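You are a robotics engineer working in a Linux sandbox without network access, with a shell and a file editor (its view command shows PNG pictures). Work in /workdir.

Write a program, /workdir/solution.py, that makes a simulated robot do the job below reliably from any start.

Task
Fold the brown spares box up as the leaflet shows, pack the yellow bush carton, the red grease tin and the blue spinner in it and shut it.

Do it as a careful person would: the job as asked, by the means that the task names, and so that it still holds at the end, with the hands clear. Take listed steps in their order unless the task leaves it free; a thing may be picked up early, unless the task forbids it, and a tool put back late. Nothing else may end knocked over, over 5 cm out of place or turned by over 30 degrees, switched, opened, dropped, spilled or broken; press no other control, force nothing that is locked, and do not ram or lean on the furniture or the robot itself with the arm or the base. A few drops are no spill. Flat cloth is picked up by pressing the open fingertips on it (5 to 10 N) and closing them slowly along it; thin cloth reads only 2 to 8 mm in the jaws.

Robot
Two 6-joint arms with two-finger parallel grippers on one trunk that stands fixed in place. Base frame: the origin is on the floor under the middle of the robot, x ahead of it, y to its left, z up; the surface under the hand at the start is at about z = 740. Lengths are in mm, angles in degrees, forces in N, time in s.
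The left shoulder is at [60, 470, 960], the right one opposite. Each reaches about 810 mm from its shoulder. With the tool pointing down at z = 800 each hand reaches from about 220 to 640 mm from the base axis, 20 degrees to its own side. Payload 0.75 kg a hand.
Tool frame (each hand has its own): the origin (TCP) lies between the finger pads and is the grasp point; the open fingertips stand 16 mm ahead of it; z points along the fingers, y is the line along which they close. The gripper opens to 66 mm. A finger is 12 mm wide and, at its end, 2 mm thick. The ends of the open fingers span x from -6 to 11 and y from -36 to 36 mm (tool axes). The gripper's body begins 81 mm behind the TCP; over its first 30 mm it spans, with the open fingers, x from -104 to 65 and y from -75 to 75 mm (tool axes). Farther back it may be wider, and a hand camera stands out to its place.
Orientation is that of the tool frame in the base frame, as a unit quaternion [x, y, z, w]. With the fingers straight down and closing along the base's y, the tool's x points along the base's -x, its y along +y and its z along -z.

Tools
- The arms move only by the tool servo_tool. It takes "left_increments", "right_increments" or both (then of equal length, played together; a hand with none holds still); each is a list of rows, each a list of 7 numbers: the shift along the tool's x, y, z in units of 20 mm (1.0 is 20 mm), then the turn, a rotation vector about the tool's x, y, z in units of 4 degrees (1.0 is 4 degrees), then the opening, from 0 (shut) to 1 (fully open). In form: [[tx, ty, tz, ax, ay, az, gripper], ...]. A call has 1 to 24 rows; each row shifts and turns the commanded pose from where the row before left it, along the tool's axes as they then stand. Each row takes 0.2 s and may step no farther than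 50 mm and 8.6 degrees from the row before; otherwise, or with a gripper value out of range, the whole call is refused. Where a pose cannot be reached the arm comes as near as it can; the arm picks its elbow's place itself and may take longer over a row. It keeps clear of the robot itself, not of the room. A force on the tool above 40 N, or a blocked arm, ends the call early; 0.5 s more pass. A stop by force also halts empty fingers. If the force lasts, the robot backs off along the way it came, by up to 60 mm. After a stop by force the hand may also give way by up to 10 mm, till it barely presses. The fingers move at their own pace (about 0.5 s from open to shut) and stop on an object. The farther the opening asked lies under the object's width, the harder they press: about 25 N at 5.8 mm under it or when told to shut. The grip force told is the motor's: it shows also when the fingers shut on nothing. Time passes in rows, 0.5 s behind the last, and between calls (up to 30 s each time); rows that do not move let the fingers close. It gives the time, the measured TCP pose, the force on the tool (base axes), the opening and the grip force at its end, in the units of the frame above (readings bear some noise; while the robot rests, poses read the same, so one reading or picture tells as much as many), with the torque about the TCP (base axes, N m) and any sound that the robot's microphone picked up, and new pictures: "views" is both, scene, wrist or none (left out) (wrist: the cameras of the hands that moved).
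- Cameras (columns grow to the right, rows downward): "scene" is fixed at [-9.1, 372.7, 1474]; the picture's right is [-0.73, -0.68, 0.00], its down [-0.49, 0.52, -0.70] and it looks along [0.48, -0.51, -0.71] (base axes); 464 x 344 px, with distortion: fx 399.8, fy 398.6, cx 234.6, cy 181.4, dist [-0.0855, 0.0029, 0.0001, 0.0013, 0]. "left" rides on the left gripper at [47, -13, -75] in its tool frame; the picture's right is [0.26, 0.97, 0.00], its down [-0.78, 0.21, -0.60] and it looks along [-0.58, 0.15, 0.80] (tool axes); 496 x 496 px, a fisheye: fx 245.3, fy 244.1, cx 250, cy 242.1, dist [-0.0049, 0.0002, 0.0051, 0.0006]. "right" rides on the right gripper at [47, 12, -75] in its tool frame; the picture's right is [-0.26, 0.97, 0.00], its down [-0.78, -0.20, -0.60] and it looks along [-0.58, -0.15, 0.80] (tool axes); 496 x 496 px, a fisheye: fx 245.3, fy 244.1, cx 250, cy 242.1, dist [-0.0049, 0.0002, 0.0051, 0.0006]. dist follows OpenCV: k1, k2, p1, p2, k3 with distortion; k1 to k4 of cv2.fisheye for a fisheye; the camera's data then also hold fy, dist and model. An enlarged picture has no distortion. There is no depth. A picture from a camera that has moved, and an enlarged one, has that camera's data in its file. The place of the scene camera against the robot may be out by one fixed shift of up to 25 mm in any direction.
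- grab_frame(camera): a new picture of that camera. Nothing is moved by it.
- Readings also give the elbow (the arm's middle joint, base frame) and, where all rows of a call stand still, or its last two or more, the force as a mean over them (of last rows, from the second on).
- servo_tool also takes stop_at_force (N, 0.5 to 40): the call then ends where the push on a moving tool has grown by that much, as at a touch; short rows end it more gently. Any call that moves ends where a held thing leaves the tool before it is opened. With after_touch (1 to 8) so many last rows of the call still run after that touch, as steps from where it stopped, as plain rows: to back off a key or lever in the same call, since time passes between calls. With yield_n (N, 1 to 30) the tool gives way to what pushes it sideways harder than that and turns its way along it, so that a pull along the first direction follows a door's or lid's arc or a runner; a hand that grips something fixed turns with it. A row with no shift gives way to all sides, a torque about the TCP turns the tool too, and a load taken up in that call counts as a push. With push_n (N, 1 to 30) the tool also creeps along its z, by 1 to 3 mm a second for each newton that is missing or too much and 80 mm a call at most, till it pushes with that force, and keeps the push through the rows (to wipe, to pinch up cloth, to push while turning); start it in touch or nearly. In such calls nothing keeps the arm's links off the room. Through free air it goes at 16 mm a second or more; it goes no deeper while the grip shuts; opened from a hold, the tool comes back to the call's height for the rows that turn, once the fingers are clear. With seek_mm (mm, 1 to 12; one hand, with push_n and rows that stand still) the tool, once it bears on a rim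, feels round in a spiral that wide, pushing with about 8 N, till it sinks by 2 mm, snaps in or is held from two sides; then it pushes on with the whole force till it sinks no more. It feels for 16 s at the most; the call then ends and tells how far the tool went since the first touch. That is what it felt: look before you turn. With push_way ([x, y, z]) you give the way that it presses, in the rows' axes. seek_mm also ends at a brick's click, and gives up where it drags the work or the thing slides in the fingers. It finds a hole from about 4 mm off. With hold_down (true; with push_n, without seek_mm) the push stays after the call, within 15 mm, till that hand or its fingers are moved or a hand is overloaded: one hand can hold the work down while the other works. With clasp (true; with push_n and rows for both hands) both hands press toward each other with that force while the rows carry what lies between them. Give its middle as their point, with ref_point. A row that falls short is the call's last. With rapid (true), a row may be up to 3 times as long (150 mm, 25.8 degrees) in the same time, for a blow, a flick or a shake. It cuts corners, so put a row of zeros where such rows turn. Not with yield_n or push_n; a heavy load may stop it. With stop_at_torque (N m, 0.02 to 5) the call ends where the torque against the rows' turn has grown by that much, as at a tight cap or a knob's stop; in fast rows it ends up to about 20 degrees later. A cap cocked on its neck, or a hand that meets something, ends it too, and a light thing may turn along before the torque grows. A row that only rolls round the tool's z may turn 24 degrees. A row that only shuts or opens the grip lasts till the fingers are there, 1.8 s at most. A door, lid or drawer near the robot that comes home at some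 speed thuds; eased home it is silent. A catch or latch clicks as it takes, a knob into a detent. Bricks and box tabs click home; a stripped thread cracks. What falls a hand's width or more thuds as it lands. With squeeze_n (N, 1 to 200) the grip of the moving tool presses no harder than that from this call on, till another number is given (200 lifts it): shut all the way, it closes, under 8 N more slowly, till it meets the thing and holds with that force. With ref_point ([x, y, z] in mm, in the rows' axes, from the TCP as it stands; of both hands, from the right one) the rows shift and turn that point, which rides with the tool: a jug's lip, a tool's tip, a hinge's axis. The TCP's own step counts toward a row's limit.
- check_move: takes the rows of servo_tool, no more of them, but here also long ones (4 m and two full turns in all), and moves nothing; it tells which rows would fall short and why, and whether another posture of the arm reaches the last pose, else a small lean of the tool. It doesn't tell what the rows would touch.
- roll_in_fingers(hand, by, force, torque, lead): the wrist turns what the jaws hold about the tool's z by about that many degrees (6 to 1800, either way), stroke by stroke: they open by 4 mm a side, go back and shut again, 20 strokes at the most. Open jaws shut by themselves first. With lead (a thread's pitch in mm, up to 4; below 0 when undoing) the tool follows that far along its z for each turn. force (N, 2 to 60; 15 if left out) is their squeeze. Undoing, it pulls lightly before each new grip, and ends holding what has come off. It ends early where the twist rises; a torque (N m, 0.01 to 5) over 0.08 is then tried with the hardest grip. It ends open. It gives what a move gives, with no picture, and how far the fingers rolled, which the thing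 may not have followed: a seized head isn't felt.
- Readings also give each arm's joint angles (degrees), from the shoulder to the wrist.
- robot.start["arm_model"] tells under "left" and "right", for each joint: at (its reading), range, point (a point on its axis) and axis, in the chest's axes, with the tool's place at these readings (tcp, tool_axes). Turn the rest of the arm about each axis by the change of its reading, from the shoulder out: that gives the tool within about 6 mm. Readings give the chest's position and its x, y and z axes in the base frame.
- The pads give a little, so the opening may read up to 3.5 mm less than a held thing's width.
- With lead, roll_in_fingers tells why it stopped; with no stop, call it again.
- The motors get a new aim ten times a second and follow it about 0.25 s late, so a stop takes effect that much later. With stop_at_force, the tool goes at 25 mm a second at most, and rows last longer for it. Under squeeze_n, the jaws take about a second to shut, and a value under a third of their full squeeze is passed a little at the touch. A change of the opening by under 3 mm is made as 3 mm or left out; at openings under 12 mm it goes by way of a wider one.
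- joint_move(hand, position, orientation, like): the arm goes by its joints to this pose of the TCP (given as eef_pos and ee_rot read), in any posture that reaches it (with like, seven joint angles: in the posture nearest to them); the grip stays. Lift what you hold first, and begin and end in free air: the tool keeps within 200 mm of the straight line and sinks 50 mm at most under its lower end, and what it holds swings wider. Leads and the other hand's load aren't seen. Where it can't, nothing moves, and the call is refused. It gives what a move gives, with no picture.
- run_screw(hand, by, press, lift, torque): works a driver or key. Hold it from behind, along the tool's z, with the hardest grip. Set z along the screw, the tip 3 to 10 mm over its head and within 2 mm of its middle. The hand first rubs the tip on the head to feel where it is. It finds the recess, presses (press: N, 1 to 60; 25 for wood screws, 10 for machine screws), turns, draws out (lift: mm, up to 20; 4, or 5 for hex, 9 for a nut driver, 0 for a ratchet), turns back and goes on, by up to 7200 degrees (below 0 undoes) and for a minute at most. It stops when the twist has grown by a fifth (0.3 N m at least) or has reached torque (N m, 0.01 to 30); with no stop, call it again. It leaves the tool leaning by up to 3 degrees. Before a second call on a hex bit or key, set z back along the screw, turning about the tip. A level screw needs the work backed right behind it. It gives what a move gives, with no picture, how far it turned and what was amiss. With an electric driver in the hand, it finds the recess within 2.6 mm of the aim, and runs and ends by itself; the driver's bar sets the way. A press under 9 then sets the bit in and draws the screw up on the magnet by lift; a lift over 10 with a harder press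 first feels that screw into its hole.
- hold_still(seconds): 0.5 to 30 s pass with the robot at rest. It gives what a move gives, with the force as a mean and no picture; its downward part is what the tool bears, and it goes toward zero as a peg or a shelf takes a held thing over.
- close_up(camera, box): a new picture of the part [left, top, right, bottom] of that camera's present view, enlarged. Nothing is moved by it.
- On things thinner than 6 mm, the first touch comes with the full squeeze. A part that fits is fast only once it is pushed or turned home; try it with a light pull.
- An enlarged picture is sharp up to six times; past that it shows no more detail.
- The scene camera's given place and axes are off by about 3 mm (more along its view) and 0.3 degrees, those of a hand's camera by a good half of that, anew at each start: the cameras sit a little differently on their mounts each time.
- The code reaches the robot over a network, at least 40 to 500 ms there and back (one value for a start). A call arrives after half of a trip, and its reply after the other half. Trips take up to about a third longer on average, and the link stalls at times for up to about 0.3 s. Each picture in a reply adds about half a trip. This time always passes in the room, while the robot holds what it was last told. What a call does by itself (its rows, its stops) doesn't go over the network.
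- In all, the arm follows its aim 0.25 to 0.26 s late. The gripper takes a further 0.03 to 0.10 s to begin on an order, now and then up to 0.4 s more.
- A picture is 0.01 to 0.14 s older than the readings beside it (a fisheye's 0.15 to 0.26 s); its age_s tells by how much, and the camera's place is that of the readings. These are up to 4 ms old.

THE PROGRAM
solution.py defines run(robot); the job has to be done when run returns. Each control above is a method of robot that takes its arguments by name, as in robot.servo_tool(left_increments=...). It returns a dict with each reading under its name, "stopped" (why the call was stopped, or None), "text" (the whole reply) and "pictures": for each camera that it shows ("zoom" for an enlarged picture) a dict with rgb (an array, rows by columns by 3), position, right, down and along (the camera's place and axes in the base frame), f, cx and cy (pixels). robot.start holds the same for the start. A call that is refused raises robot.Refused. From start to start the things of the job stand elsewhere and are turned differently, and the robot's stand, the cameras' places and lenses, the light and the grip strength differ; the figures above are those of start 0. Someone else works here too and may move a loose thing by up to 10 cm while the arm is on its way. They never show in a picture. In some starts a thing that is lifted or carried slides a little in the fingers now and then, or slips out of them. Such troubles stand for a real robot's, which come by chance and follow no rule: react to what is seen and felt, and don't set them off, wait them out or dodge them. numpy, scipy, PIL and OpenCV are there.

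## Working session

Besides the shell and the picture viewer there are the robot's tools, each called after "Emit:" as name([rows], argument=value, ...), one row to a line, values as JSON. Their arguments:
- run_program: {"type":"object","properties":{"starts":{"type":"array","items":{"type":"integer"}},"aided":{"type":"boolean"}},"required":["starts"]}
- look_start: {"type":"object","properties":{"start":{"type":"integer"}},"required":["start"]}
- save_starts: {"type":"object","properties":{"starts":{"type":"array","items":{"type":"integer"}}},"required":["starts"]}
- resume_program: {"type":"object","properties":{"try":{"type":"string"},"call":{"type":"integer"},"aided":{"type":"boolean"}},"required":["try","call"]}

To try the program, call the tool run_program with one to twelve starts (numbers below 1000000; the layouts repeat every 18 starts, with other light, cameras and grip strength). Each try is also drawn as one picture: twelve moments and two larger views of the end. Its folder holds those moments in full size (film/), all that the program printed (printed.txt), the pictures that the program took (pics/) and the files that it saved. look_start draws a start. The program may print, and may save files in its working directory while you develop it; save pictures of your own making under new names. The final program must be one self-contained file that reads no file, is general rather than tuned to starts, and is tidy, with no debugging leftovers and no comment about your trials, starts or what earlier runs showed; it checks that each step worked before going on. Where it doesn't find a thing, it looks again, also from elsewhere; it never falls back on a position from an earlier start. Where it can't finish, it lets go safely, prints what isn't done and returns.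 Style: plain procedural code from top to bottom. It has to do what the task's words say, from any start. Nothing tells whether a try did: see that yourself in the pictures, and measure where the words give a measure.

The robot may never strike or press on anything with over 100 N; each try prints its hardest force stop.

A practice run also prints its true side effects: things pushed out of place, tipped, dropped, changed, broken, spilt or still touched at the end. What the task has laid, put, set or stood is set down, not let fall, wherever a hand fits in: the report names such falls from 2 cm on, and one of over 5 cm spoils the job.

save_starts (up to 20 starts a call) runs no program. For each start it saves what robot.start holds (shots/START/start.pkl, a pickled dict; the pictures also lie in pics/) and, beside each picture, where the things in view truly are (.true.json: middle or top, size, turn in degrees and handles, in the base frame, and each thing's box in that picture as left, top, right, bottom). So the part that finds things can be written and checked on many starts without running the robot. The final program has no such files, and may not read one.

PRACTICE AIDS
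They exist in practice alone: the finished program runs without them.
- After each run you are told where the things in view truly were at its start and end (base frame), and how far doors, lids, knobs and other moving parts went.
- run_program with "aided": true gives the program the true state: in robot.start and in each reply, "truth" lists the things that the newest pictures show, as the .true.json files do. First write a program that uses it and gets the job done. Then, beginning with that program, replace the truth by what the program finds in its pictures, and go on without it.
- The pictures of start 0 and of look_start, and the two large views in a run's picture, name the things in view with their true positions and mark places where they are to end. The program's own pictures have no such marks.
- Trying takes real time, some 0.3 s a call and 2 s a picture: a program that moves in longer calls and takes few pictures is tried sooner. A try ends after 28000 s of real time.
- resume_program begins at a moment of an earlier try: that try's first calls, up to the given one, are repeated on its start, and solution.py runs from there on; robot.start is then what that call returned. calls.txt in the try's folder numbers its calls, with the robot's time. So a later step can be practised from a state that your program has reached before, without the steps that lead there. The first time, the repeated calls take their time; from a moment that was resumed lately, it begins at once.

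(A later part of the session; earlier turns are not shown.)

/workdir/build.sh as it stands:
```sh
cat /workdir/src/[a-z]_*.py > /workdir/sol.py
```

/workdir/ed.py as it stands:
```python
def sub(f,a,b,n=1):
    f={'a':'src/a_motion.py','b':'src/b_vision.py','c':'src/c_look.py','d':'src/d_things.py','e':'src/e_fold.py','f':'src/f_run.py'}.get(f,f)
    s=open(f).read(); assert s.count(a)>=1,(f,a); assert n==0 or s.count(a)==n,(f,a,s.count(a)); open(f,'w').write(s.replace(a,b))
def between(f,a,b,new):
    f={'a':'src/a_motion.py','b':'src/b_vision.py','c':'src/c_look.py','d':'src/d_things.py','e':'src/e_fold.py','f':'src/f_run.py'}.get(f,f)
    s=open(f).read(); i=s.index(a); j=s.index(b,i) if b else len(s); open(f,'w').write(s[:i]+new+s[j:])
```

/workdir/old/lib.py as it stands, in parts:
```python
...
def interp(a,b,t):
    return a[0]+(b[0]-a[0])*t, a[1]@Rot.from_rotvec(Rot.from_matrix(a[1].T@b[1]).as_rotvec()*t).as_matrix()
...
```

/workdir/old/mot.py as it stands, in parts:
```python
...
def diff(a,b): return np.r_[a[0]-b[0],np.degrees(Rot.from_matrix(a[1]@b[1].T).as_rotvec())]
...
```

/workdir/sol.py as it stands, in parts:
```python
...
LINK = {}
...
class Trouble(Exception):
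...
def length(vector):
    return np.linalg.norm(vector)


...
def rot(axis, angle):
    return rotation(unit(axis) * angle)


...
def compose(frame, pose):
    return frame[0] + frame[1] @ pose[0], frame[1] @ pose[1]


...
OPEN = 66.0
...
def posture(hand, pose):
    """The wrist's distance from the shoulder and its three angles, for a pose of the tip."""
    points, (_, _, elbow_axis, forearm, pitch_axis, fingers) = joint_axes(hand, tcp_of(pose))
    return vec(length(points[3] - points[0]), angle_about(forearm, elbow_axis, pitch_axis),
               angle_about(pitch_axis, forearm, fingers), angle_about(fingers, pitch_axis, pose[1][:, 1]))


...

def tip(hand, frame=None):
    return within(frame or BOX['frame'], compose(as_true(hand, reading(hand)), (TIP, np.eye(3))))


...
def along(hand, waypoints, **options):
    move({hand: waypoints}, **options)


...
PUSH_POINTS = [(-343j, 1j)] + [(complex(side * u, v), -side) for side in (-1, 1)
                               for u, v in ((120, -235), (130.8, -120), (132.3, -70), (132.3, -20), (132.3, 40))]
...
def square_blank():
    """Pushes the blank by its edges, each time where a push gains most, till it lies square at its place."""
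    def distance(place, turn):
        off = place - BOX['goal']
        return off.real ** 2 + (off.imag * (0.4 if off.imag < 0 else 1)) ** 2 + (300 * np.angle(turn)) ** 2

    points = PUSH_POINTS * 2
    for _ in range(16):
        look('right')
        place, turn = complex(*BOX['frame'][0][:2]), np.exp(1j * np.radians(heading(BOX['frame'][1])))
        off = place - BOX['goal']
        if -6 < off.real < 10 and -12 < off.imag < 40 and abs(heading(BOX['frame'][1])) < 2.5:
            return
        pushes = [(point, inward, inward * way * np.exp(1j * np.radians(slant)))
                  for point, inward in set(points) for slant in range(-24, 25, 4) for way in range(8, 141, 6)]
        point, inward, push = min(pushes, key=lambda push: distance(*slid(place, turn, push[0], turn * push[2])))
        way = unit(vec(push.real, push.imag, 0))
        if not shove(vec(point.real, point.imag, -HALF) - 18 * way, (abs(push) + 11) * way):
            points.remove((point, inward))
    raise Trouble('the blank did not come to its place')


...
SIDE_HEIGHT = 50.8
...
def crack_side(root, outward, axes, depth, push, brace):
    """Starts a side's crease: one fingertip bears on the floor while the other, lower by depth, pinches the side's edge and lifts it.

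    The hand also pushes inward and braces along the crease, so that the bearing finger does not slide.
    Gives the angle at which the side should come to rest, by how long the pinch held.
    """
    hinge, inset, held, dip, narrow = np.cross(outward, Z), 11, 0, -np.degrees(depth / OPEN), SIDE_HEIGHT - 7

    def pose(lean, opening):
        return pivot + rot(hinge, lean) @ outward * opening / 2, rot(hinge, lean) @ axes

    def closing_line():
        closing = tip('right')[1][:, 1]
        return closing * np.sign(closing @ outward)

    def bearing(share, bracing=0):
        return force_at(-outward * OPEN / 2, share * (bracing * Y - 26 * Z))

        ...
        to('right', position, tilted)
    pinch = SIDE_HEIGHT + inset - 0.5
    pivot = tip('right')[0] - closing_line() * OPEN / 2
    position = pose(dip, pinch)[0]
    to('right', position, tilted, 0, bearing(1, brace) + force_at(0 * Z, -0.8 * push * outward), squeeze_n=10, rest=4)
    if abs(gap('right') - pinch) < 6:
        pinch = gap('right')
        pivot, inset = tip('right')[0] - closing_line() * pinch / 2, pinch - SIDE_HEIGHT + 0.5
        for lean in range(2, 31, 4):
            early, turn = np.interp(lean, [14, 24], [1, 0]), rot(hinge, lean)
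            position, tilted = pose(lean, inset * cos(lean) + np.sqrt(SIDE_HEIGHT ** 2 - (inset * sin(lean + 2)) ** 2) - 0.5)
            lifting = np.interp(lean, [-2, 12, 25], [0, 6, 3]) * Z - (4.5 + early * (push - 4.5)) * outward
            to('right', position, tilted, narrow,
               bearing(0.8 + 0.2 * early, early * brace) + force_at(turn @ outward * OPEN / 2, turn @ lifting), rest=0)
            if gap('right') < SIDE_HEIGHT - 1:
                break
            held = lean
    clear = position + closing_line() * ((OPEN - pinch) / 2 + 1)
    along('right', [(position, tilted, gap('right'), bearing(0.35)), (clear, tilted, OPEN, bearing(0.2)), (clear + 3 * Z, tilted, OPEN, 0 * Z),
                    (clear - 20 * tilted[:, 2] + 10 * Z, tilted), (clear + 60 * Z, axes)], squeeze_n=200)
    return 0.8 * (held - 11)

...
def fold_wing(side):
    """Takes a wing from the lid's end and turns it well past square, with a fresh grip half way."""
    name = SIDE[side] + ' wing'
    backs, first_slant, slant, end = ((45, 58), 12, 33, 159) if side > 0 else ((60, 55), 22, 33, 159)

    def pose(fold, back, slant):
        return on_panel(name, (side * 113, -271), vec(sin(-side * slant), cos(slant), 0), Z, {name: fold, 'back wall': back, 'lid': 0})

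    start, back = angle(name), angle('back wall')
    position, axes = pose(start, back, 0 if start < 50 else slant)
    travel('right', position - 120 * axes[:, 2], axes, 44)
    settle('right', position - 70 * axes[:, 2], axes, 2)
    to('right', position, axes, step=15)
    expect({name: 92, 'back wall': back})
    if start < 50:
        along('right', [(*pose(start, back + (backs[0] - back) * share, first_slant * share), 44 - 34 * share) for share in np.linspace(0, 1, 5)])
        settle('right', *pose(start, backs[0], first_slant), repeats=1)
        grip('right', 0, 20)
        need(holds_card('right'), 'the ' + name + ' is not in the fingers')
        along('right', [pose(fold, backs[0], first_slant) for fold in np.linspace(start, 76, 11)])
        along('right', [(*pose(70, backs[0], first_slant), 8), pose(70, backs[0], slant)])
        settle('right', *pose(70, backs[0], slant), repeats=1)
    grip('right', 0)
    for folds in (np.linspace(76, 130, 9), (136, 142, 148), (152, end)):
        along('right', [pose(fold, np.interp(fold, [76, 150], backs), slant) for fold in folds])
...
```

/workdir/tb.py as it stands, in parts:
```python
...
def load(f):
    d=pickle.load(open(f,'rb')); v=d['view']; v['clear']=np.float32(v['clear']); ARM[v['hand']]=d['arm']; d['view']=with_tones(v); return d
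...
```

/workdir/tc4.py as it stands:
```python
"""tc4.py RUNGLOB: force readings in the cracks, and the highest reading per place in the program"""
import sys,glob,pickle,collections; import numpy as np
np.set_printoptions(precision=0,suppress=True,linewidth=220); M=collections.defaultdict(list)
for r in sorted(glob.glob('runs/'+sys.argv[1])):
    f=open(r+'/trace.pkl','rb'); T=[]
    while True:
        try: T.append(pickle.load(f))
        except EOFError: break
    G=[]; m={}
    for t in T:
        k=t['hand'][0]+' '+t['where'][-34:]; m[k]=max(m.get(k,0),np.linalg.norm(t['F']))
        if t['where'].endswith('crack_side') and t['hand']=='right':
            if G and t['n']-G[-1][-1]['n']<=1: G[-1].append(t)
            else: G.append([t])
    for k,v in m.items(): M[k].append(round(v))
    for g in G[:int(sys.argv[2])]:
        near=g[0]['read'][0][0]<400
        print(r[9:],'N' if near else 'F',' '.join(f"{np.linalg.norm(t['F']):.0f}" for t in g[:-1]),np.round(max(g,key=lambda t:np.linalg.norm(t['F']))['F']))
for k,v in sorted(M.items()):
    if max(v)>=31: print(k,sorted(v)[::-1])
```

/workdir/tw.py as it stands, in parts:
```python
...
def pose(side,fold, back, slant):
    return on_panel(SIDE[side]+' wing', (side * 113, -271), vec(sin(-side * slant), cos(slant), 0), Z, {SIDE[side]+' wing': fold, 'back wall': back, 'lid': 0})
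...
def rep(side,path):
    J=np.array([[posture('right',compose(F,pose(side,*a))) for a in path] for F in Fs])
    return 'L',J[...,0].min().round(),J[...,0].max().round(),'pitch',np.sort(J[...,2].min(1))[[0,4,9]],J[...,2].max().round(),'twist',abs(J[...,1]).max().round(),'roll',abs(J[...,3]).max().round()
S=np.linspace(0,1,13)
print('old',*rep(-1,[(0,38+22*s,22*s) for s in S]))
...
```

```bash
cd /workdir; export OMP_NUM_THREADS=1; ls runs | sed 's/_.*//' | uniq -c | tail -12 | tr '\n' ' '; echo; python3 tc.py '09[0-5]_*' -1 | cut -c1-200 | tail -30; echo; python3 tc.py '098_*' -1 | cut -c1-200; echo; python3 tc.py '098_*' 1 | cut -c1-200; python3 tc4.py '098_*' 9 | grep ' F ' | head -14
```

```text
      4 087       3 088       6 089       6 090       2 091       2 092      12 093       1 094      12 095       1 096       1 097      12 098 
start12 -5.5>-9.9 g64 n1 | 2.2>2.2 g62 n9
start12 2.0>1.9 g64 n5 | 2.1>2.0 g64 n9
start2 1.8>1.7 g60 n1 | 2.0>1.9 g61 n9
start0 1.9>1.9 g61 n8
start1 2.3>2.1 g58 n7
start10 1.6>1.6 g60 n0 | 1.8>1.5 g60 n9
start11 2.0>1.8 g62 n5 | 2.0>-1.7 g63 n8
start13 1.8>1.7 g59 n0 | 2.0>2.0 g58 n9
start15 2.2>2.0 g61 n4 | 2.2>1.9 g60 n9
start3 1.6>1.7 g61 n2 | 1.6>1.6 g60 n0 | 1.5>1.7 g61 n5 | 1.7>1.7 g60 n9
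start4 2.1>1.9 g62 n3 | 2.1>1.9 g61 n3 | 2.2>2.1 g60 n4 | 2.2>2.2 g61 n9
start6 1.6>1.6 g58 n0 | 1.6>1.7 g59 n0 | 1.8>1.6 g60 n9
start7 1.7>1.7 g58 n0 | 1.7>1.7 g58 n0 | 1.6>1.5 g57 n0 | 1.7>2.0 g56 n0 | 1.9>1.7 g57 n0 | 1.7>1.9 g58 n0 | 1.8>1.8 g56 n0 | 1.5>1.6 g57 n0 | 1.9>1.7 g57 n3 | 1.8>1.6 g57 n1 | 1.8>1.8 g58 n8
start8 2.0>1.8 g60 n5 | 2.2>1.8 g62 n9
start9 1.8>1.8 g60 n4 | 1.9>2.0 g61 n9
start10 2.4>2.2 g60 n6
start13 2.2>2.0 g58 n0 | 2.6>2.4 g58 n9 | 2.3>1.9 g55 n0 | 2.7>2.4 g54 n0 | 2.4>2.1 g55 n0 | 2.8>2.8 g59 n1 | 1.8>1.9 g54 n0 | 2.2>2.0 g54 n0 | 2.7>2.2 g52 n0 | 2.2>2.2 g54 n0 | 3.0>2.8 g57 n1 | 2.0>1
start16 2.3>2.3 g61 n9
start17 2.5>2.4 g62 n9
start20 2.2>2.2 g62 n9
start21 2.2>2.3 g59 n8
start22 2.5>2.3 g58 n6
start23 2.3>2.3 g61 n9
start24 2.1>1.9 g60 n9
start26 2.4>2.3 g60 n1 | 2.8>2.9 g61 n9
start5 2.3>2.3 g60 n5 | 2.6>2.4 g57 n0 | 2.3>2.2 g59 n9
start7 2.2>1.9 g58 n0 | 2.6>2.2 g57 n0 | 2.3>2.2 g57 n0 | 2.9>2.9 g56 n0 | 1.8>1.5 g58 n0 | 2.5>2.6 g57 n0 | 2.5>2.2 g57 n0 | 2.1>2.4 g57 n0 | 2.9>2.8 g57 n0 | 2.0>2.2 g57 n0 | 2.3>2.0 g58 n0 | 2.9>2.

start100 2.2>2.4 g60 n3 | 2.4>2.6 g61 n8
start101 2.3>2.3 g62 n8
start102 2.5>2.4 g62 n3 | 2.6>2.4 g61 n4 | 2.4>2.5 g60 n3 | 2.4>2.4 g62 n3
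start103 2.2>2.4 g59 n8
start104 2.1>2.2 g60 n5 | 2.8>2.8 g59 n8
start105 2.5>2.4 g63 n8
start106 2.3>2.4 g59 n8
start107 2.5>2.5 g60 n8
start108 2.5>2.6 g62 n8
start109 2.5>2.6 g61 n8
start110 2.4>2.2 g61 n8
start111 2.4>2.5 g57 n8

start100 2.0>2.0 g61 n8
start101 1.9>2.3 g60 n6 | 2.1>2.2 g57 n8
start102 
start103 2.3>1.8 g63 n8
start104 2.2>1.8 g63 n6 | 1.9>1.9 g57 n7
start105 1.9>2.2 g60 n8
start106 2.0>2.3 g62 n8
start107 2.0>2.3 g62 n8
start108 1.8>2.1 g60 n8
start109 2.1>2.1 g61 n7
start110 2.1>2.3 g62 n8
start111 -1.0>-5.4 g64 n6
start100 F 25 23 29 30 28 30 30 30 27 25 [22. 16. 12.]
start101 F 23 24 27 31 29 29 31 26 31 25 [21. 15. 18.]
start101 F 24 25 30 28 28 28 28 28 27 22 [20. 13. 17.]
start103 F 26 27 32 33 29 27 30 32 30 27 26 [23. 16. 17.]
start104 F 23 24 31 29 29 30 30 29 21 [21. 15. 17.]
start104 F 23 24 30 22 27 28 28 25 25 22 [20. 13. 19.]
start105 F 25 32 30 29 29 26 30 27 26 23 [18. 10. 25.]
start106 F 29 34 32 31 31 28 30 30 29 26 [23. 18. 18.]
start107 F 27 23 28 29 29 29 30 26 30 28 [21. 13. 17.]
start108 F 26 28 30 29 28 29 29 28 29 27 [20. 13. 18.]
start109 F 26 30 32 31 29 31 32 29 31 23 [21. 13. 20.]
start110 F 27 35 23 29 30 31 27 30 29 25 [22. 16. 21.]
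start111 F 23 28 31 30 30 31 31 29 30 25 [23. 15. 15.]
```

```bash
cd /workdir; export OMP_NUM_THREADS=1; python3 - <<'E'
import pickle,glob,numpy as np
np.set_printoptions(precision=0,suppress=True,linewidth=220)
for s in (101,102,103,105):
    f=open(f'runs/098_start{s}/trace.pkl','rb'); T=[]
    while True:
        try: T.append(pickle.load(f))
        except EOFError: break
    G=[]
    for t in T:
        if t['where'].endswith('crack_side') and t['hand']=='right':
            if G and t['n']-G[-1][-1]['n']<=1: G[-1].append(t)
            else: G.append([t])
    print(s)
    for t in G[0]: print('  ',np.array(t['F']),t['load'][:3],len(t['rows']),(t['cmd'][0]-t['read'][0]))
E
```

```text
101
   [ 3. -0. 23.] [  0.   5. -26.] 6 [-15.  -7. -16.]
   [-6. -2. 23.] [  7.   5. -26.] 5 [  8. -12. -12.]
   [-12. -10.  21.] [  9.   5. -25.] 1 [ 15. -11.  -9.]
   [-14. -14.  24.] [  9.   5. -24.] 1 [17. -9. -9.]
   [-17. -16.  24.] [ 10.   5. -22.] 1 [21. -8. -8.]
   [-18. -18.  27.] [ 10.   5. -23.] 1 [23. -8. -8.]
   [-16. -14.  24.] [  8.   3. -22.] 1 [ 20. -10. -10.]
   [-13. -10.  22.] [  6.   1. -20.] 1 [ 17. -11. -10.]
   [-13. -10.  22.] [  5.  -0. -20.] 1 [ 16. -11. -11.]
   [-14. -11.  23.] [  5.  -0. -20.] 1 [ 16. -10. -12.]
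   [ 7. 11. -4.] [0. 0. 0.] 10 [ 3.  3. 15.]
102
   [ 6.  6. 20.] [ -0.   5. -26.] 5 [-14.  -5. -14.]
   [-5. -4. 22.] [  7.   5. -26.] 5 [  8.  -9. -10.]
   [-14. -11.  26.] [  9.   5. -25.] 1 [15. -8. -8.]
   [-16. -15.  23.] [  9.   5. -24.] 1 [17. -6. -7.]
   [-16. -17.  25.] [ 10.   5. -22.] 1 [20. -5. -6.]
   [-2. -2.  3.] [ 10.   5. -23.] 1 [23. -5. -7.]
103
   [ 2.  0. 17.] [  0.   5. -26.] 6 [-15.  -9. -16.]
   [-7. -4. 20.] [  7.   5. -26.] 5 [  5. -12. -13.]
   [-12.  -8.  21.] [  9.   5. -25.] 1 [ 14. -11. -10.]
   [-14. -12.  24.] [  9.   5. -24.] 1 [ 17. -10.  -9.]
   [-16. -14.  24.] [ 10.   5. -22.] 1 [20. -9. -8.]
   [-18. -18.  25.] [ 10.   5. -23.] 1 [22. -9. -8.]
   [-16. -13.  24.] [  8.   3. -22.] 1 [ 19. -11.  -9.]
   [-11.  -7.  21.] [  6.   1. -20.] 1 [ 16. -11. -10.]
   [-11.  -8.  23.] [  5.  -0. -20.] 1 [ 15. -11. -11.]
   [-11.  -8.  22.] [  5.  -0. -20.] 1 [ 16. -11. -12.]
   [ 8. 12. -3.] [0. 0. 0.] 10 [ 3.  3. 17.]
105
   [ 2. -0. 23.] [  0.   5. -26.] 5 [-15.  -7. -15.]
   [ 2.  0. 20.] [  0.   5. -26.] 2 [-15.  -7. -15.]
   [ 2. -0. 20.] [  0.   5. -26.] 2 [-15.  -7. -15.]
   [-12. -13.  25.] [  7.   5. -26.] 5 [  8. -11. -12.]
   [-15. -15.  24.] [  9.   5. -25.] 1 [ 15. -10.  -9.]
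   [-16. -18.  26.] [  9.   5. -24.] 1 [17. -9. -8.]
   [-18. -18.  25.] [ 10.   5. -22.] 1 [20. -8. -7.]
   [-19. -18.  26.] [ 10.   5. -23.] 1 [23. -8. -8.]
   [-16. -15.  24.] [  8.   3. -22.] 1 [ 20. -10.  -9.]
   [-14. -12.  23.] [  6.   1. -20.] 1 [ 17. -11. -10.]
   [-11.  -9.  22.] [  5.  -0. -20.] 1 [ 16. -11. -11.]
   [-14. -11.  25.] [  5.  -0. -20.] 1 [ 16. -10. -12.]
   [ 8. 13. -3.] [0. 0. 0.] 10 [ 1.  3. 15.]
```

```bash
cd /workdir; export OMP_NUM_THREADS=1; python3 tw.py; grep -n "== step 8" -A60 runs/098_start103/log.txt | cut -c1-170 | sed -n 22,52p
```

```text
old L 164.0 282.0 pitch [ 6.  9. 12.] 53.0 twist 107.0 roll 117.0
60 22 L 164.0 417.0 pitch [16. 17. 19.] 58.0 twist 107.0 roll 146.0
60 14 L 164.0 399.0 pitch [22. 22. 22.] 53.0 twist 107.0 roll 139.0
63 22 L 164.0 434.0 pitch [21. 22. 24.] 63.0 twist 107.0 roll 147.0
63 14 L 164.0 415.0 pitch [26. 27. 27.] 56.0 twist 107.0 roll 141.0
66 22 L 164.0 453.0 pitch [25. 27. 28.] 68.0 twist 107.0 roll 149.0
66 14 L 164.0 432.0 pitch [26. 31. 31.] 60.0 twist 107.0 roll 144.0
rest L 338.0 486.0 pitch [52. 53. 54.] 87.0 twist 36.0 roll 176.0
regrip L 222.0 344.0 pitch [16. 16. 17.] 45.0 twist 35.0 roll 161.0
far L 336.0 551.0 pitch [22. 24. 26.] 85.0 twist 72.0 roll 100.0
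532-616 fold_wing>look>travel r [ -12. -252.  300.] e [-1.6 -1.7 -0. ] Fz 3 g 65.8 | box-2,1,-1 
533-## look 618 r True 98 [383.5  -1.4] -4.4 err [-1.1  0.4 -0.1] top=83(80) in=96(99) bk=38 wF=94
534-   >> anchor right [-0.2 -0.1 -0.1  0.   0.  -0.1]
535-   !! right fold_wing>travel Lmin=208
536-620 fold_wing>travel r [-114. -326.  187.] e [-0.5  0.6  0.2] Fz -1 g 43.8 | box1,-0,0 
537-   !! right fold_wing>settle Lmin=196
538-621 fold_wing>settle r [-114. -286.  157.] e [-0.8  2.   0.7] Fz 5 g 43.8 | box1,-0,-0 
539-   !! right fold_wing>settle Lmin=196
540-622 fold_wing>settle r [-115. -286.  155.] e [-1.9  1.7 -1.2] Fz 4 g 43.8 | box1,-0,-0 
541-   !! right fold_wing>settle Lmin=196
542-623 fold_wing>settle r [-115. -287.  156.] e [-2.1  0.8 -0.1] Fz -7 g 43.8 | box1,-0,-0 
543-   !! right fold_wing>settle Lmin=196
544-624 fold_wing>settle r [-112. -288.  156.] e [ 0.9 -0.1  0.4] Fz 0 g 43.8 | box1,-0,-0 
545-   !! right fold_wing Lmin=196
546-625 fold_wing r [-113. -234.  113.] e [-0.4 -2.  -0.3] Fz 4 g 43.8 | box1,-0,-0 
547-   !! right fold_wing Lmin=201
548-   >> 626 right hand out of reach, approached as far as the arm can: row 7 (row 7: the arm can't take that pose from this posture; short by 6.0 mm and 1.0 degrees)
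549-## TROUBLE 626 fold_wing a pose was out of reach
550-626 fold_wing r [-113. -199.  145.] e [ -0.4 -20.6 -15.2] Fz -3 g 19.1 | box1,-0,-0 
551-## PRINT While folding the wings and the tuck flap: a pose was out of reach.
552-## LET GO
553-627 let_go l [ 4. 17.  5.] e [ 4.2 -2.3  4.2] Fz 4 g 0.0 | box1,-0,-0 
554-628 let_go l [ 4. 17.  5.] e [ 4.5 -2.6  4.3] Fz 3 g 13.9 | box1,-0,-0 
555-629 let_go l [  5.  35. 190.] e [ 1.2  1.3 -0.8] Fz -7 g 13.9 | box1,-0,0 
556-630 rest>travel l [-88. 323. 249.] e [ 0.9 -2.2 -1.6] Fz 2 g 13.9 | box1,-0,-0 bk=51
557-   !! right let_go Lmin=233
558-631 let_go r [-102. -205.  144.] e [10.9 -7.1 -2.2] Fz 2 g 9.9 | box1,-1,0 
559-632 let_go r [-102. -205.  144.] e [10.2 -7.4 -2.8] Fz 3 g 24.1 | box1,-1,0 bk=47
560-   !! right let_go Lmin=209
561-633 let_go r [ -96. -265.  225.] e [ 15.  -28.1 -15. ] Fz -8 g 24.1 | box1,-1,1 bk=38
562-634 rest>travel r [   1. -412.  260.] e [ 25.1 -30.1 -40.9] Fz -4 g 24.1 | box2,-0,1 
```

```bash
cd /workdir; grep -n "== step 2" -A400 runs/098_start109/log.txt | grep -E "## look|TROUBLE|== step" | cut -c1-120 | head -50; grep -h '!!' runs/098_*/log.txt | sed 's/=[-0-9]*//g' | sort | uniq -c | sort -rn | head -20
```

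```text
120:== step 2 bringing the blank within reach call 151 t 236.5 cpu 11
122-## look 154 r True 98 [ 449.  -200.4] 0.3 err [0.1 0.3 0.1] 
146-## look 179 r True 36 98 [ 449.8 -145.3] 0.9 err [0.3 0.5 0.1] 
166-## look 200 r True 10 98 [ 394.1 -136. ] -5.6 err [ 0.2 -0.   0. ] 
181-## look 216 r True 98 [ 394.5 -130.1] -5.3 err [-0.1 -0.5 -0.1] 
198-## look 236 r True 99 [ 404.8 -126.8] -2.2 err [-0.6 -0.3 -0.1] 
214-## look 253 r True 99 [ 387.7 -121.2] -3.8 err [ 0.2 -0.7  0. ] 
231-## look 273 r True 99 [ 399.3 -112.6] -0.8 err [-0.3 -0.5 -0.2] 
246-## look 289 r True 98 [ 393.7 -104.9] -4.4 err [ 0.2 -0.5  0.1] 
261-## look 307 r True 99 [ 403.1 -103.4] -0.6 err [-0.6 -0.5 -0.1] 
278-## look 325 r True 98 [397.3 -96.7] -4.3 err [-0.3 -0.7  0.1] 
294-## look 342 r True 97 [385.2 -94.9] -2.1 err [-0.  -0.6  0.1] 
309-## look 360 r True 98 [392.1 -89.4] -0.1 err [-0.8 -0.6 -0.1] 
327-## look 379 r True 99 [387.8 -82.4] -3.0 err [-0. -1. -0.] 
342-## look 397 r True 98 [396.3 -77.9] -0.3 err [-1.1 -0.6  0.1] 
359-## look 415 r True 99 [392.  -72.6] -3.3 err [-0.2 -1.   0. ] 
377-## look 436 r True 99 [397.7 -71.5] -0.9 err [-0.6 -0.4 -0. ] 
406-## look 462 r True 98 [393.1 -67.9] -3.1 err [-0.4 -0.5  0.1] 
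426-## look 483 r True 28 98 [395.6  -4.5] -1.3 err [-0.4 -0.7 -0.1] 
467-== step 3 folding the sides call 551 t 835.0 cpu 25
469-## look 554 r True 98 [396.3  -5.4] -1.5 err [ 0.4 -0.2 -0.1] 
478-## look 564 r True 97 [396.3  -5.3] -1.5 err [ 0.4 -0.1 -0.1] 
498-## look 585 r True 98 [395.7  -4.6] -1.3 err [-0.2  0.   0.2] 
511-## look 600 r True 90 43 [395.3  -5.4] -0.9 err [-1.2 -0.9  0.3] sN=60(58)
     28    !! right fold_wing Lmin
     27    !! right fold_wing>settle Lmin
     22    !! right fold_ear hands
     18    !! left fold_ear Lmax
     14    !! right fold_wing>travel Lmin
      9    !! right fold_side>sweep_side>settle plat
      7    !! right let_go Lmin
      2    !! right fold_wing roll
      2    !! right fold_side>sweep_side plat
      1    !! right rest>travel Lmax
      1    !! right let_go Lmax
      1    !! right fold_tuck>settle Lmin
```

```bash
cd /workdir; export OMP_NUM_THREADS=1; grep -h 'Lmin' runs/09[358]_*/log.txt | sed 's/.*Lmin=//; s/ .*//' | sort -n | uniq -c | head -8 | tr '\n' ';'; echo; python3 - <<'E'
import pickle,glob
f=sorted(glob.glob('shots/*/start.pkl'))[0]
s=pickle.load(open(f,'rb'))
for j in s['arm_model']['right'].get('joints',[]) if isinstance(s['arm_model']['right'],dict) else s['arm_model']['right']: print(j)
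E
for s in 100 101 103 104 105 106 107 108 109 110 111; do grep -A3 "== step 8" runs/098_start$s/log.txt >/dev/null; awk '/== step 8/{f=1} f&&/## look/{print $7,$8,$9,$10,$11; exit}' runs/098_start$s/log.txt; done; grep "out of reach" runs/098_start103/log.txt | cut -c1-200
```

```text
      1 159;      4 160;      1 169;      1 172;      1 175;      2 177;      2 178;      1 179;
[366.2 7.5] -0.4 err [-2.3
[389.5 -8.5] -4.8 err [-0.5
[383.5 -1.4] -4.4 err [-1.1
[379. 3.9] -5.6 err [-0.5
[384.3 8.8] -1.9 err [-1.4
[382.2 -2.4] -2.5 err [-1.3
[379.3 -11.3] -3.4 err [-1.8
[390.1 -0.9] -2.9 err [-0.6
[387.5 -1.9] -1.9 err [-1.1
[378.4 3. ] -2.1 err
[369.4 -5.2] -3.0 err [-2.3
   >> 626 right hand out of reach, approached as far as the arm can: row 7 (row 7: the arm can't take that pose from this posture; short by 6.0 mm and 1.0 degrees)
## TROUBLE 626 fold_wing a pose was out of reach
## PRINT While folding the wings and the tuck flap: a pose was out of reach.
   >> 652 right hand out of reach, approached as far as the arm can: row 7 (row 7: the arm can't take that pose from this posture; short by 5.0 mm and 1.0 degrees)
## TROUBLE 652 fold_wing a pose was out of reach
## PRINT While folding the wings and the tuck flap: a pose was out of reach.
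   >> 680 right hand out of reach, approached as far as the arm can: row 7 (row 7: the arm can't take that pose from this posture; short by 7.0 mm and 2.0 degrees)
## TROUBLE 680 fold_wing a pose was out of reach
## PRINT While folding the wings and the tuck flap: a pose was out of reach.
   >> 708 right hand out of reach, approached as far as the arm can: row 7 (row 7: the arm can't take that pose from this posture; short by 8.0 mm and 2.0 degrees)
## TROUBLE 708 fold_wing a pose was out of reach
## PRINT While folding the wings and the tuck flap: a pose was out of reach.
```

```bash
cd /workdir; export OMP_NUM_THREADS=1; python3 - <<'E'
import pickle,glob
f=sorted(glob.glob('shots/*/start.pkl'))[0]
s=pickle.load(open(f,'rb'))
a=s['arm_model']['right']
print(a.keys() if isinstance(a,dict) else a)
for k,v in a.items(): print(k,v)
E
grep -H 'Lmin=1[56]' runs/09[358]_*/log.txt | head; cat tp.py; python3 tp.py 098_start103 fold_wing 620 627
```

```text
dict_keys(['at', 'range', 'point', 'axis', 'slides', 'tcp', 'tool_axes'])
at [53.03, 21.38, 0.0, 67.95, 0.14, 91.57, 52.58]
range [[-175.0, 175.0], [-104.0, 70.0], [0.0, 0.0], [2.0, 178.0], [-175.0, 175.0], [-105.0, 126.0], [-175.0, 175.0]]
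point [[60.0, -470.0, -48.0], [60.0, -470.0, 0.0], [60.0, -470.0, 0.0], [159.1, -338.3, 257.7], [279.4, -178.6, 260.0], [339.5, -98.7, 261.2], [338.4, -99.8, 156.5]]
axis [[0.0, 0.0, 1.0], [-0.7989, 0.6014, 0.0], [0.0, 0.0, 0.0], [-0.7989, 0.6014, 0.0], [0.6014, 0.7989, 0.0118], [-0.7989, 0.6014, 0.0025], [-0.0113, -0.0109, -0.9999]]
slides [False, False, False, False, False, False, False]
tcp [337.4, -100.9, 61.5]
tool_axes [[-0.9999, -0.007, 0.0106], [-0.0071, 0.9999, -0.0108], [-0.0105, -0.0109, -0.9999]]
runs/095_start5/log.txt:   !! right fold_wing>settle Lmin=160
runs/095_start5/log.txt:   !! right fold_wing>settle Lmin=160
runs/095_start5/log.txt:   !! right fold_wing>settle Lmin=160
runs/095_start5/log.txt:   !! right fold_wing>settle Lmin=160
runs/095_start5/log.txt:   !! right fold_wing Lmin=159
runs/095_start5/log.txt:   !! right fold_wing Lmin=169
"""tp.py RUN_startS pattern: postures along the trace"""
import sys,pickle,re; from sol import *
np.set_printoptions(precision=0,suppress=True,linewidth=220)
f=open('runs/'+sys.argv[1]+'/trace.pkl','rb')
while True:
    try: t=pickle.load(f)
    except EOFError: break
    if re.search(sys.argv[2],t['where']) and int(sys.argv[3])<=t['n']<=int(sys.argv[4]):
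        P=lambda p:posture(t['hand'],compose(p,(TIP,np.eye(3))))
        print(t['n'],t['where'][-16:],t['read'][0],'read',P(t['read']),'cmd',P(t['cmd']),'wrist',t['cmd'][0]-WRIST*t['cmd'][1][:,2])
620 fold_wing>travel [ 250. -336.  941.] read [209.  57.  66. -33.] cmd [207.  57.  66. -33.] wrist [ 235. -490. 1070.]
621 fold_wing>settle [ 253. -295.  911.] read [197.  68.  54. -37.] cmd [196.  68.  54. -38.] wrist [ 238. -450. 1038.]
622 fold_wing>settle [ 252. -296.  909.] read [196.  68.  54. -38.] cmd [195.  68.  54. -38.] wrist [ 238. -451. 1037.]
623 fold_wing>settle [ 251. -296.  910.] read [196.  68.  54. -38.] cmd [199.  68.  55. -39.] wrist [ 240. -452. 1042.]
624 fold_wing>settle [ 254. -298.  910.] read [198.  68.  54. -38.] cmd [200.  68.  54. -39.] wrist [ 242. -452. 1040.]
625 fold_wing [ 255. -244.  866.] read [200.  90.  43. -52.] cmd [203.  91.  43. -53.] wrist [ 245. -394.  997.]
626 fold_wing [ 259. -202.  909.] read [231.  37.  10.  25.] cmd [267. -28.  17.  96.] wrist [ 172. -264. 1087.]
```

```bash
cd /workdir; export OMP_NUM_THREADS=1; cat > tw2.py <<'E'
exec(open('tw.py').read().split("S=np.linspace")[0])
S=np.linspace(0,1,13)
for b in (45,50,55,60,65,70):
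  for sl in (28,33,38):
    print(b,sl,*rep(-1,[(f,np.interp(f,[76,150],[63,b]),sl) for f in np.linspace(70,159,10)]+[(159*(1-.4*s),b+(44-b)*s,sl) for s in S]))
E
python3 tw2.py; grep -h "roll" runs/09[358]_*/log.txt | head
```

```text
45 28 L 322.0 450.0 pitch [47. 49. 50.] 78.0 twist 47.0 roll 158.0
45 33 L 338.0 465.0 pitch [52. 53. 54.] 83.0 twist 45.0 roll 160.0
45 38 L 354.0 479.0 pitch [57. 58. 59.] 89.0 twist 43.0 roll 161.0
50 28 L 322.0 460.0 pitch [47. 49. 50.] 79.0 twist 42.0 roll 166.0
50 33 L 338.0 476.0 pitch [52. 53. 54.] 85.0 twist 40.0 roll 167.0
50 38 L 354.0 491.0 pitch [57. 58. 59.] 90.0 twist 39.0 roll 168.0
55 28 L 322.0 473.0 pitch [47. 49. 50.] 81.0 twist 37.0 roll 175.0
55 33 L 338.0 489.0 pitch [52. 53. 54.] 87.0 twist 36.0 roll 176.0
55 38 L 354.0 505.0 pitch [57. 58. 59.] 93.0 twist 36.0 roll 176.0
60 28 L 322.0 489.0 pitch [47. 49. 50.] 84.0 twist 33.0 roll 180.0
60 33 L 338.0 506.0 pitch [52. 53. 54.] 91.0 twist 33.0 roll 180.0
60 38 L 354.0 521.0 pitch [57. 58. 59.] 97.0 twist 33.0 roll 180.0
65 28 L 322.0 507.0 pitch [47. 49. 50.] 89.0 twist 29.0 roll 180.0
65 33 L 338.0 524.0 pitch [52. 53. 54.] 95.0 twist 30.0 roll 180.0
65 38 L 354.0 539.0 pitch [57. 58. 59.] 102.0 twist 30.0 roll 180.0
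70 28 L 322.0 527.0 pitch [47. 49. 50.] 94.0 twist 26.0 roll 180.0
70 33 L 338.0 543.0 pitch [52. 53. 54.] 101.0 twist 27.0 roll 180.0
70 38 L 354.0 557.0 pitch [57. 58. 59.] 108.0 twist 28.0 roll 180.0
448 roll_front>travel l [  1. 226. 149.] e [ 0.9  0.7 -0.6] Fz -3 g 59.8 | box-0,0,-0 
449 roll_front l [  1. 225.  69.] e [ 0.5  0.2 -0.9] Fz 6 g 59.8 | box-0,0,-0 
450 roll_front>settle l [  1. 186.  49.] e [ 1.4  0.4 -0.7] Fz 4 g 59.8 | box-0,0,-0 
451 roll_front>settle l [  2. 185.  50.] e [ 1.9 -0.3 -0. ] Fz -5 g 59.8 | box-0,0,-0 
452 roll_front>settle l [  1. 185.  49.] e [ 1.  -0.2 -0.4] Fz -6 g 59.8 | box-0,0,-0 
453 roll_front l [ -1. 112.  85.] e [-1.1 -1.3 -1. ] Fz 1 g 59.5 | box-0,0,-0 fw=90 in=3 eFF=90 top=4
454 roll_front l [-1. 98. 81.] e [-1.2 -0.2 -1.8] Fz 2 g 59.2 | box-0,0,-0 in=12 eFF=93 eNF=94 top=14
455 roll_front l [-1. 91. 79.] e [-1.3 -0.8 -2.4] Fz 3 g 59.2 | box-0,0,-0 eFF=95 eNF=98 top=24
456 roll_front l [-1. 85. 74.] e [-1.3 -0.9 -2.3] Fz 3 g 59.5 | box-0,0,-0 top=36
457 roll_front l [-2. 79. 68.] e [-1.6 -2.  -2. ] Fz 4 g 59.8 | box-0,0,-0 top=50
```

```bash
cd /workdir; sed -n 123,181p runs/098_start109/log.txt | cut -c1-130
```

```text
   >> anchor right [ 2.   0.6  0.5  0.  -0.1 -0. ]
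156 square_blank>shove>touch_down>travel r [  -2. -362.   86.] e [-1.2 -1.3  0.6] Fz 0 g 0.0 | box-0,-0,0 
157 square_blank>shove>touch_down r [  -3. -360.   24.] e [-2.   0.7  0.2] Fz 4 g 0.0 | box-0,-0,0 
158 square_blank>shove>touch_down>settle r [  -3. -360.    5.] e [-1.5  0.7  0. ] Fz 4 g 0.0 | box-0,-0,0 
159 square_blank>shove>touch_down>settle r [  -3. -362.    4.] e [-1.5 -0.9 -0.6] Fz 2 g 0.0 | box-0,-0,0 
160 square_blank>shove>touch_down>settle r [  -1. -362.    5.] e [ 0.3 -1.5  0. ] Fz 2 g 0.0 | box-0,-0,0 
161 square_blank>shove>touch_down>settle r [  -1. -360.    4.] e [ 0.3  0.8 -0.1] Fz 3 g 0.0 | box-0,-0,0 
162 square_blank>shove>touch_down r [  -2. -360.   -1.] e [-1.  1.  1.] Fz 15 g 0.0 | box-0,-0,0 
163 square_blank>shove>touch_down r [  -2. -360.   -1.] e [-0.  0.  0.] Fz 10 g 0.0 | box-0,-0,0 
164 square_blank>shove r [  -2. -364.    5.] e [-0.8  1.4 -1.8] Fz -8 g 0.0 | box-0,-0,0 
165 square_blank>shove r [   1. -361.    2.] e [ 2.1 -0.   1.1] Fz 4 g 0.0 | box-0,-0,0 
166 square_blank>shove r [  -1. -355.   -0.] e [-0.9 -3.2 -0.2] Fz 4 g 0.0 | box-0,-0,0 
167 square_blank>shove r [  -1. -342.    1.] e [-0.9  0.6  0.2] Fz -8 g 0.0 | box-0,8,0 
168 square_blank>shove r [   1. -334.    1.] e [ 0.3 -1.   0.8] Fz -5 g 0.0 | box0,16,0 
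169 square_blank>shove r [   1. -325.    0.] e [-0.5 -1.6  0.3] Fz 2 g 0.0 | box0,25,0 
170 square_blank>shove r [   0. -323.   -0.] e [-1.9 -9.2 -0.3] Fz 2 g 0.0 | box0,27,0 
171 square_blank>shove r [   2. -306.   -0.] e [-0.9 -1.2 -1.4] Fz -5 g 0.0 | box0,44,0 
172 square_blank>shove r [   2. -295.    3.] e [-1.1  0.2  1. ] Fz -9 g 0.0 | box0,53,0 
173 square_blank>shove r [   5. -287.    2.] e [ 0.5 -1.5  2. ] Fz 7 g 0.0 | box0,53,0 
174 square_blank>shove r [   5. -287.    2.] e [  0.2 -11.    2.9] Fz 14 g 0.0 | box0,54,0 
175 square_blank>shove r [   6. -287.    2.] e [  0.3 -20.3   2. ] Fz 14 g 0.0 | box1,54,0 
176 square_blank>shove r [   5. -292.   71.] e [-0.2  1.4 -1.5] Fz -8 g 0.0 | box1,55,0 
177 square_blank>look>travel r [-13. -74. 148.] e [-2.8  1.2 -2.1] Fz -2 g 66.0 | box1,55,1 
## look 179 r True 36 98 [ 449.8 -145.3] 0.9 err [0.3 0.5 0.1] 
   >> anchor right [ 0.5  0.2  1.   0.1 -0.2  0.2]
181 square_blank>shove>touch_down>travel r [ 148. -127.   86.] e [ 0.7 -0.7  0.6] Fz -1 g 0.0 | box-0,-0,-0 
182 square_blank>shove>touch_down r [ 148. -126.   25.] e [0.8 0.5 0.9] Fz 4 g 0.0 | box-0,-0,-0 
183 square_blank>shove>touch_down>settle r [ 147. -126.    5.] e [-0.3 -0.2 -0.1] Fz 5 g 0.0 | box-0,-0,-0 
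184 square_blank>shove>touch_down r [ 145. -128.   -1.] e [-2.4 -1.6  0.2] Fz 16 g 0.0 | box-0,-0,-0 
185 square_blank>shove>touch_down r [ 145. -128.   -1.] e [0. 0. 0.] Fz 13 g 0.0 | box-0,-0,-0 
186 square_blank>shove r [ 151. -127.    5.] e [-0.4  1.  -1.1] Fz 2 g 0.0 | box-0,-0,-0 
187 square_blank>shove r [ 147. -127.   -0.] e [-0.4 -0.6 -0.6] Fz -6 g 0.0 | box-0,-0,-0 
188 square_blank>shove r [ 139. -123.   -0.] e [-0.2  0.3 -0.7] Fz -7 g 0.0 | box-0,-0,-0 
189 square_blank>shove r [ 130. -121.    1.] e [ 0.2 -1.4  0.1] Fz -6 g 0.0 | box-4,1,-0 
190 square_blank>shove r [ 121. -116.    1.] e [-0.2  0.2  0.5] Fz -7 g 0.0 | box-10,1,-2 
191 square_blank>shove r [ 113. -115.    0.] e [ 0.8 -1.6  0.4] Fz -6 g 0.0 | box-16,2,-3 
192 square_blank>shove r [ 104. -110.    1.] e [ 0.5 -0.1  0.9] Fz -6 g 0.0 | box-23,3,-4 
193 square_blank>shove r [  95. -108.    0.] e [ 0.6 -0.8  0.8] Fz -6 g 0.0 | box-30,4,-5 
194 square_blank>shove r [  87. -105.    0.] e [ 1.1 -1.   0.7] Fz -6 g 0.0 | box-38,6,-6 
195 square_blank>shove r [  78. -102.   -0.] e [ 1.4 -1.3  0.3] Fz -6 g 0.0 | box-46,8,-6 
196 square_blank>shove r [ 68. -97.   0.] e [ 0.5 -0.2  0.8] Fz -6 g 0.0 | box-55,10,-7 
197 square_blank>shove r [ 73. -99.  70.] e [-0.8  0.1 -0.4] Fz -8 g 0.0 | box-56,10,-7 
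198 square_blank>look>travel r [-11. -74. 150.] e [-1.2  0.9  0.2] Fz -2 g 66.0 | box-56,10,-7 
## look 200 r True 10 98 [ 394.1 -136. ] -5.6 err [ 0.2 -0.   0. ] 
   >> anchor right [-0.3 -1.  -0.2  0.   0.   0. ]
202 square_blank>shove>touch_down>travel r [  -3. -360.   86.] e [0.5 0.8 1. ] Fz 5 g 0.0 | box-0,-0,0 
203 square_blank>shove>touch_down r [  -5. -361.   25.] e [-1.2 -0.8  1.3] Fz 5 g 0.0 | box-0,-0,0 
204 square_blank>shove>touch_down>settle r [  -5. -361.    6.] e [-1.1  0.1  1.1] Fz 4 g 0.0 | box-0,-0,0 
205 square_blank>shove>touch_down>settle r [  -5. -361.    4.] e [-0.8  0.  -0.3] Fz 4 g 0.0 | box-0,-0,0 
206 square_blank>shove>touch_down r [  -3. -361.   -1.] e [ 0.5 -0.   0.5] Fz 10 g 0.0 | box-0,-0,0 
207 square_blank>shove>touch_down r [  -3. -361.   -1.] e [ 0.  -0.1 -0.1] Fz 10 g 0.0 | box-0,-0,0 
208 square_blank>shove r [  -4. -364.    7.] e [0.1 0.1 0.8] Fz -9 g 0.0 | box-0,-0,0 
209 square_blank>shove r [  -2. -362.    2.] e [ 1.3 -1.1  2. ] Fz 5 g 0.0 | box-0,-0,0 
210 square_blank>shove r [  -3. -354.   -1.] e [-1.5 -3.   0.8] Fz 9 g 0.0 | box-0,-0,0 
211 square_blank>shove r [  -2. -353.   -1.] e [ -2.4 -10.4   0.4] Fz 8 g 0.0 | box-0,-0,0 
212 square_blank>shove r [   1. -346.   -1.] e [ -1.2 -12.7  -0.8] Fz 14 g 0.0 | box0,5,0 
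213 square_blank>shove r [  -2. -352.   68.] e [-1.5 -0.2 -1.2] Fz -8 g 0.0 | box-0,6,0 
214 square_blank>look>travel r [-11. -75. 149.] e [-0.8  0.  -1.4] Fz 0 g 66.0 | box-0,6,0 
## look 216 r True 98 [ 394.5 -130.1] -5.3 err [-0.1 -0.5 -0.1] 
```

```bash
cd /workdir; export OMP_NUM_THREADS=1; python3 - <<'E'
from ed import *
sub('d',"    points = PUSH_POINTS * 2\n","    points = PUSH_POINTS * 2 + PUSH_POINTS[:1] * 3\n")
sub('a','''def tip(hand, frame=None):''','''def felt(hand):
    return length(LINK['reply'][hand + '_ft_force'])


def tip(hand, frame=None):''')
sub('e',"""        for lean in range(2, 31, 4):
            early, turn = np.interp(lean, [14, 24], [1, 0]), rot(hinge, lean)
""","""        for lean in range(2, 31, 4):
            effort = np.clip(effort - max(felt('right') - 31, 0) / 5, 0, np.interp(lean, [10, 24], [1, 0]))
            turn = rot(hinge, lean)
""")
sub('e',"(4.5 + early * (push - 4.5))","(4.5 + effort * (push - 4.5))")
sub('e',"bearing(0.8 + 0.2 * early, early * brace)","bearing(0.8 + 0.2 * effort, effort * brace)")
sub('e',"""    hinge, inset, held, dip, narrow = np.cross(outward, Z), 11, 0, -np.degrees(depth / OPEN), SIDE_HEIGHT - 7
""","""    hinge, dip = np.cross(outward, Z), -np.degrees(depth / OPEN)
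    inset, narrow, effort, held = 11, SIDE_HEIGHT - 7, 1, 0
""")
sub('e',"""    The hand also pushes inward and braces along the crease, so that the bearing finger does not slide.
""","""    The hand also pushes inward and braces along the crease, so that the bearing finger does not slide;
    that effort eases as the side rises or the force gets high.
""")
sub('e',"backs, first_slant, slant, end = ((45, 58), 12, 33, 159) if side > 0 else ((60, 55), 22, 33, 159)",
"""backs, first_slant = ((45, 58), 12) if side > 0 else ((63, 52), 16)
    slant, end = 33, 159""")
sub('e',"""        along('right', [(*pose(start, back + (backs[0] - back) * share, first_slant * share), 44 - 34 * share) for share in np.linspace(0, 1, 5)])
""","""        along('right', [(*pose(start, np.interp(share, [0, 0.67], [back, backs[0]]), np.interp(share, [0.33, 1], [0, first_slant])),
                         44 - 34 * share) for share in np.linspace(0, 1, 7)])
""")
E
cat > tw2.py <<'E'
exec(open('tw.py').read().split("S=np.linspace")[0])
S=np.linspace(0,1,25)
for side,b,sl in((-1,63,16),(1,45,12)):
  for b0 in (30,38,46):
    print(side,b0,*rep(side,[(0,np.interp(s,[0,.67],[b0,b]),np.interp(s,[.33,1],[0,sl])) for s in S]+[(f,b,sl) for f in np.linspace(0,76,11)]+[(70,b,s) for s in np.linspace(sl,33,5)]))
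def rate(side,path):
    J=np.array([[posture('right',compose(F,pose(side,*a))) for a in path] for F in Fs]); return abs(np.diff(J[...,1],axis=1)).max().round(), abs(np.diff(J[...,3],axis=1)).max().round()
print('new per waypoint',rate(-1,[(0,np.interp(s,[0,.67],[38,63]),np.interp(s,[.33,1],[0,16])) for s in np.linspace(0,1,7)]),rate(-1,[(f,63,16) for f in np.linspace(0,76,11)]))
print('old per waypoint',rate(-1,[(0,38+22*s,22*s) for s in np.linspace(0,1,5)]),rate(-1,[(f,60,22) for f in np.linspace(0,76,11)]))
E
sh build.sh; python3 tw2.py; grep -n "fold_wing" runs/098_start104/log.txt | sed -n 14,40p | cut -c1-140
```

```text
-1 30 L 146.0 455.0 pitch [22. 25. 26.] 72.0 twist 117.0 roll 150.0
-1 38 L 164.0 455.0 pitch [24. 25. 26.] 72.0 twist 107.0 roll 150.0
-1 46 L 199.0 455.0 pitch [25. 26. 26.] 72.0 twist 81.0 roll 150.0
1 30 L 365.0 551.0 pitch [51. 54. 58.] 85.0 twist 81.0 roll 76.0
1 38 L 373.0 551.0 pitch [50. 54. 57.] 85.0 twist 72.0 roll 76.0
1 46 L 388.0 551.0 pitch [49. 52. 56.] 85.0 twist 59.0 roll 76.0
new per waypoint (np.float64(32.0), np.float64(37.0)) (np.float64(5.0), np.float64(13.0))
old per waypoint (np.float64(99.0), np.float64(104.0)) (np.float64(9.0), np.float64(17.0))
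560:650 fold_wing r [  62. -178.  166.] e [ 7.2 -6.4  0.1] Fz -3 g 2.2 | box-0,-1,-0 wF=129 lid=4
561:651 fold_wing r [  57. -181.  165.] e [  9.4 -11.8  -1.1] Fz -2 g 2.2 | box-1,-1,-1 wF=144 lid=1 tk=-20
562:652 fold_wing r [  55. -186.  161.] e [ 10.2 -12.9  -1.7] Fz -4 g 2.4 | box-1,-1,-1 wF=153 lid=-2 tk=-30
563:654 fold_wing r [  72. -195.  158.] e [-2.1 -3.4  2.1] Fz 4 g 2.2 | box-1,-1,-1 wF=94 lid=1 tk=-4
564:655 fold_wing r [  74. -193.  156.] e [-0.5 -1.5 -0.1] Fz 1 g 30.1 | box-1,-1,-1 wF=91
565:656 fold_wing r [  68. -212.  253.] e [-0.3  1.  -0.9] Fz -5 g 30.1 | box-1,-1,-1 
566:657 fold_wing>look>travel r [ -12. -252.  299.] e [-1.6 -1.7 -0.6] Fz 3 g 66.0 | box-1,-1,-1 
569:   !! right fold_wing>travel Lmin=192
570:661 fold_wing>travel r [-113. -328.  183.] e [ 0.1  0.9 -1. ] Fz 0 g 44.0 | box0,-2,-0 
571:   !! right fold_wing>settle Lmin=182
572:662 fold_wing>settle r [-112. -288.  153.] e [ 1.   0.9 -0.5] Fz 0 g 44.0 | box0,-1,-0 
573:   !! right fold_wing Lmin=184
574:663 fold_wing r [-113. -235.  110.] e [ 0.2 -1.8 -1.6] Fz 3 g 44.0 | box0,-1,-0 
575:   !! right fold_wing Lmin=191
576:664 fold_wing r [-113. -179.  158.] e [-0.1 -0.7 -1.8] Fz -1 g 10.1 | box0,-1,-0 
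577:665 fold_wing>settle r [-113. -179.  159.] e [-0.5  0.2 -1. ] Fz -8 g 10.1 | box0,-1,-0 
578:666 fold_wing>settle r [-113. -180.  160.] e [-0.4 -1.1 -0.1] Fz -3 g 10.1 | box0,-1,-0 
579:667 fold_wing r [-113. -181.  159.] e [-0.5 -2.2 -0.5] Fz 0 g 2.0 | box0,-1,-0 
580:668 fold_wing r [ -88. -149.  177.] e [-1.7  0.1  0.1] Fz -1 g 2.2 | box0,-1,-0 lid=3 wN=72
581:669 fold_wing r [ -95. -148.  176.] e [-5.3  1.5 -0.6] Fz -2 g 8.8 | box0,-1,-0 wN=56
582:670 fold_wing>settle r [ -95. -148.  176.] e [-5.   2.2 -0.6] Fz -2 g 8.8 | box0,-1,-0 
583:671 fold_wing>settle r [ -94. -147.  176.] e [-4.5  2.7 -0.5] Fz -1 g 8.8 | box0,-1,-0 
584:672 fold_wing r [ -90. -148.  176.] e [-0.5  1.4 -0.2] Fz 0 g 2.2 | box0,-1,-0 wN=67
585:673 fold_wing r [ -55. -167.  168.] e [-0.2 -0.6 -0.3] Fz 4 g 2.2 | box0,-1,-0 wN=128
586:674 fold_wing r [ -48. -178.  162.] e [-0.5 -1.  -0.1] Fz 6 g 2.2 | box0,-1,-0 tk=-17 wN=144
587:   !! right fold_wing roll=174
588:675 fold_wing r [ -44. -185.  157.] e [ 0.3 -3.2 -1.4] Fz 8 g 2.2 | box0,-1,-0 tk=-28 wN=155
```

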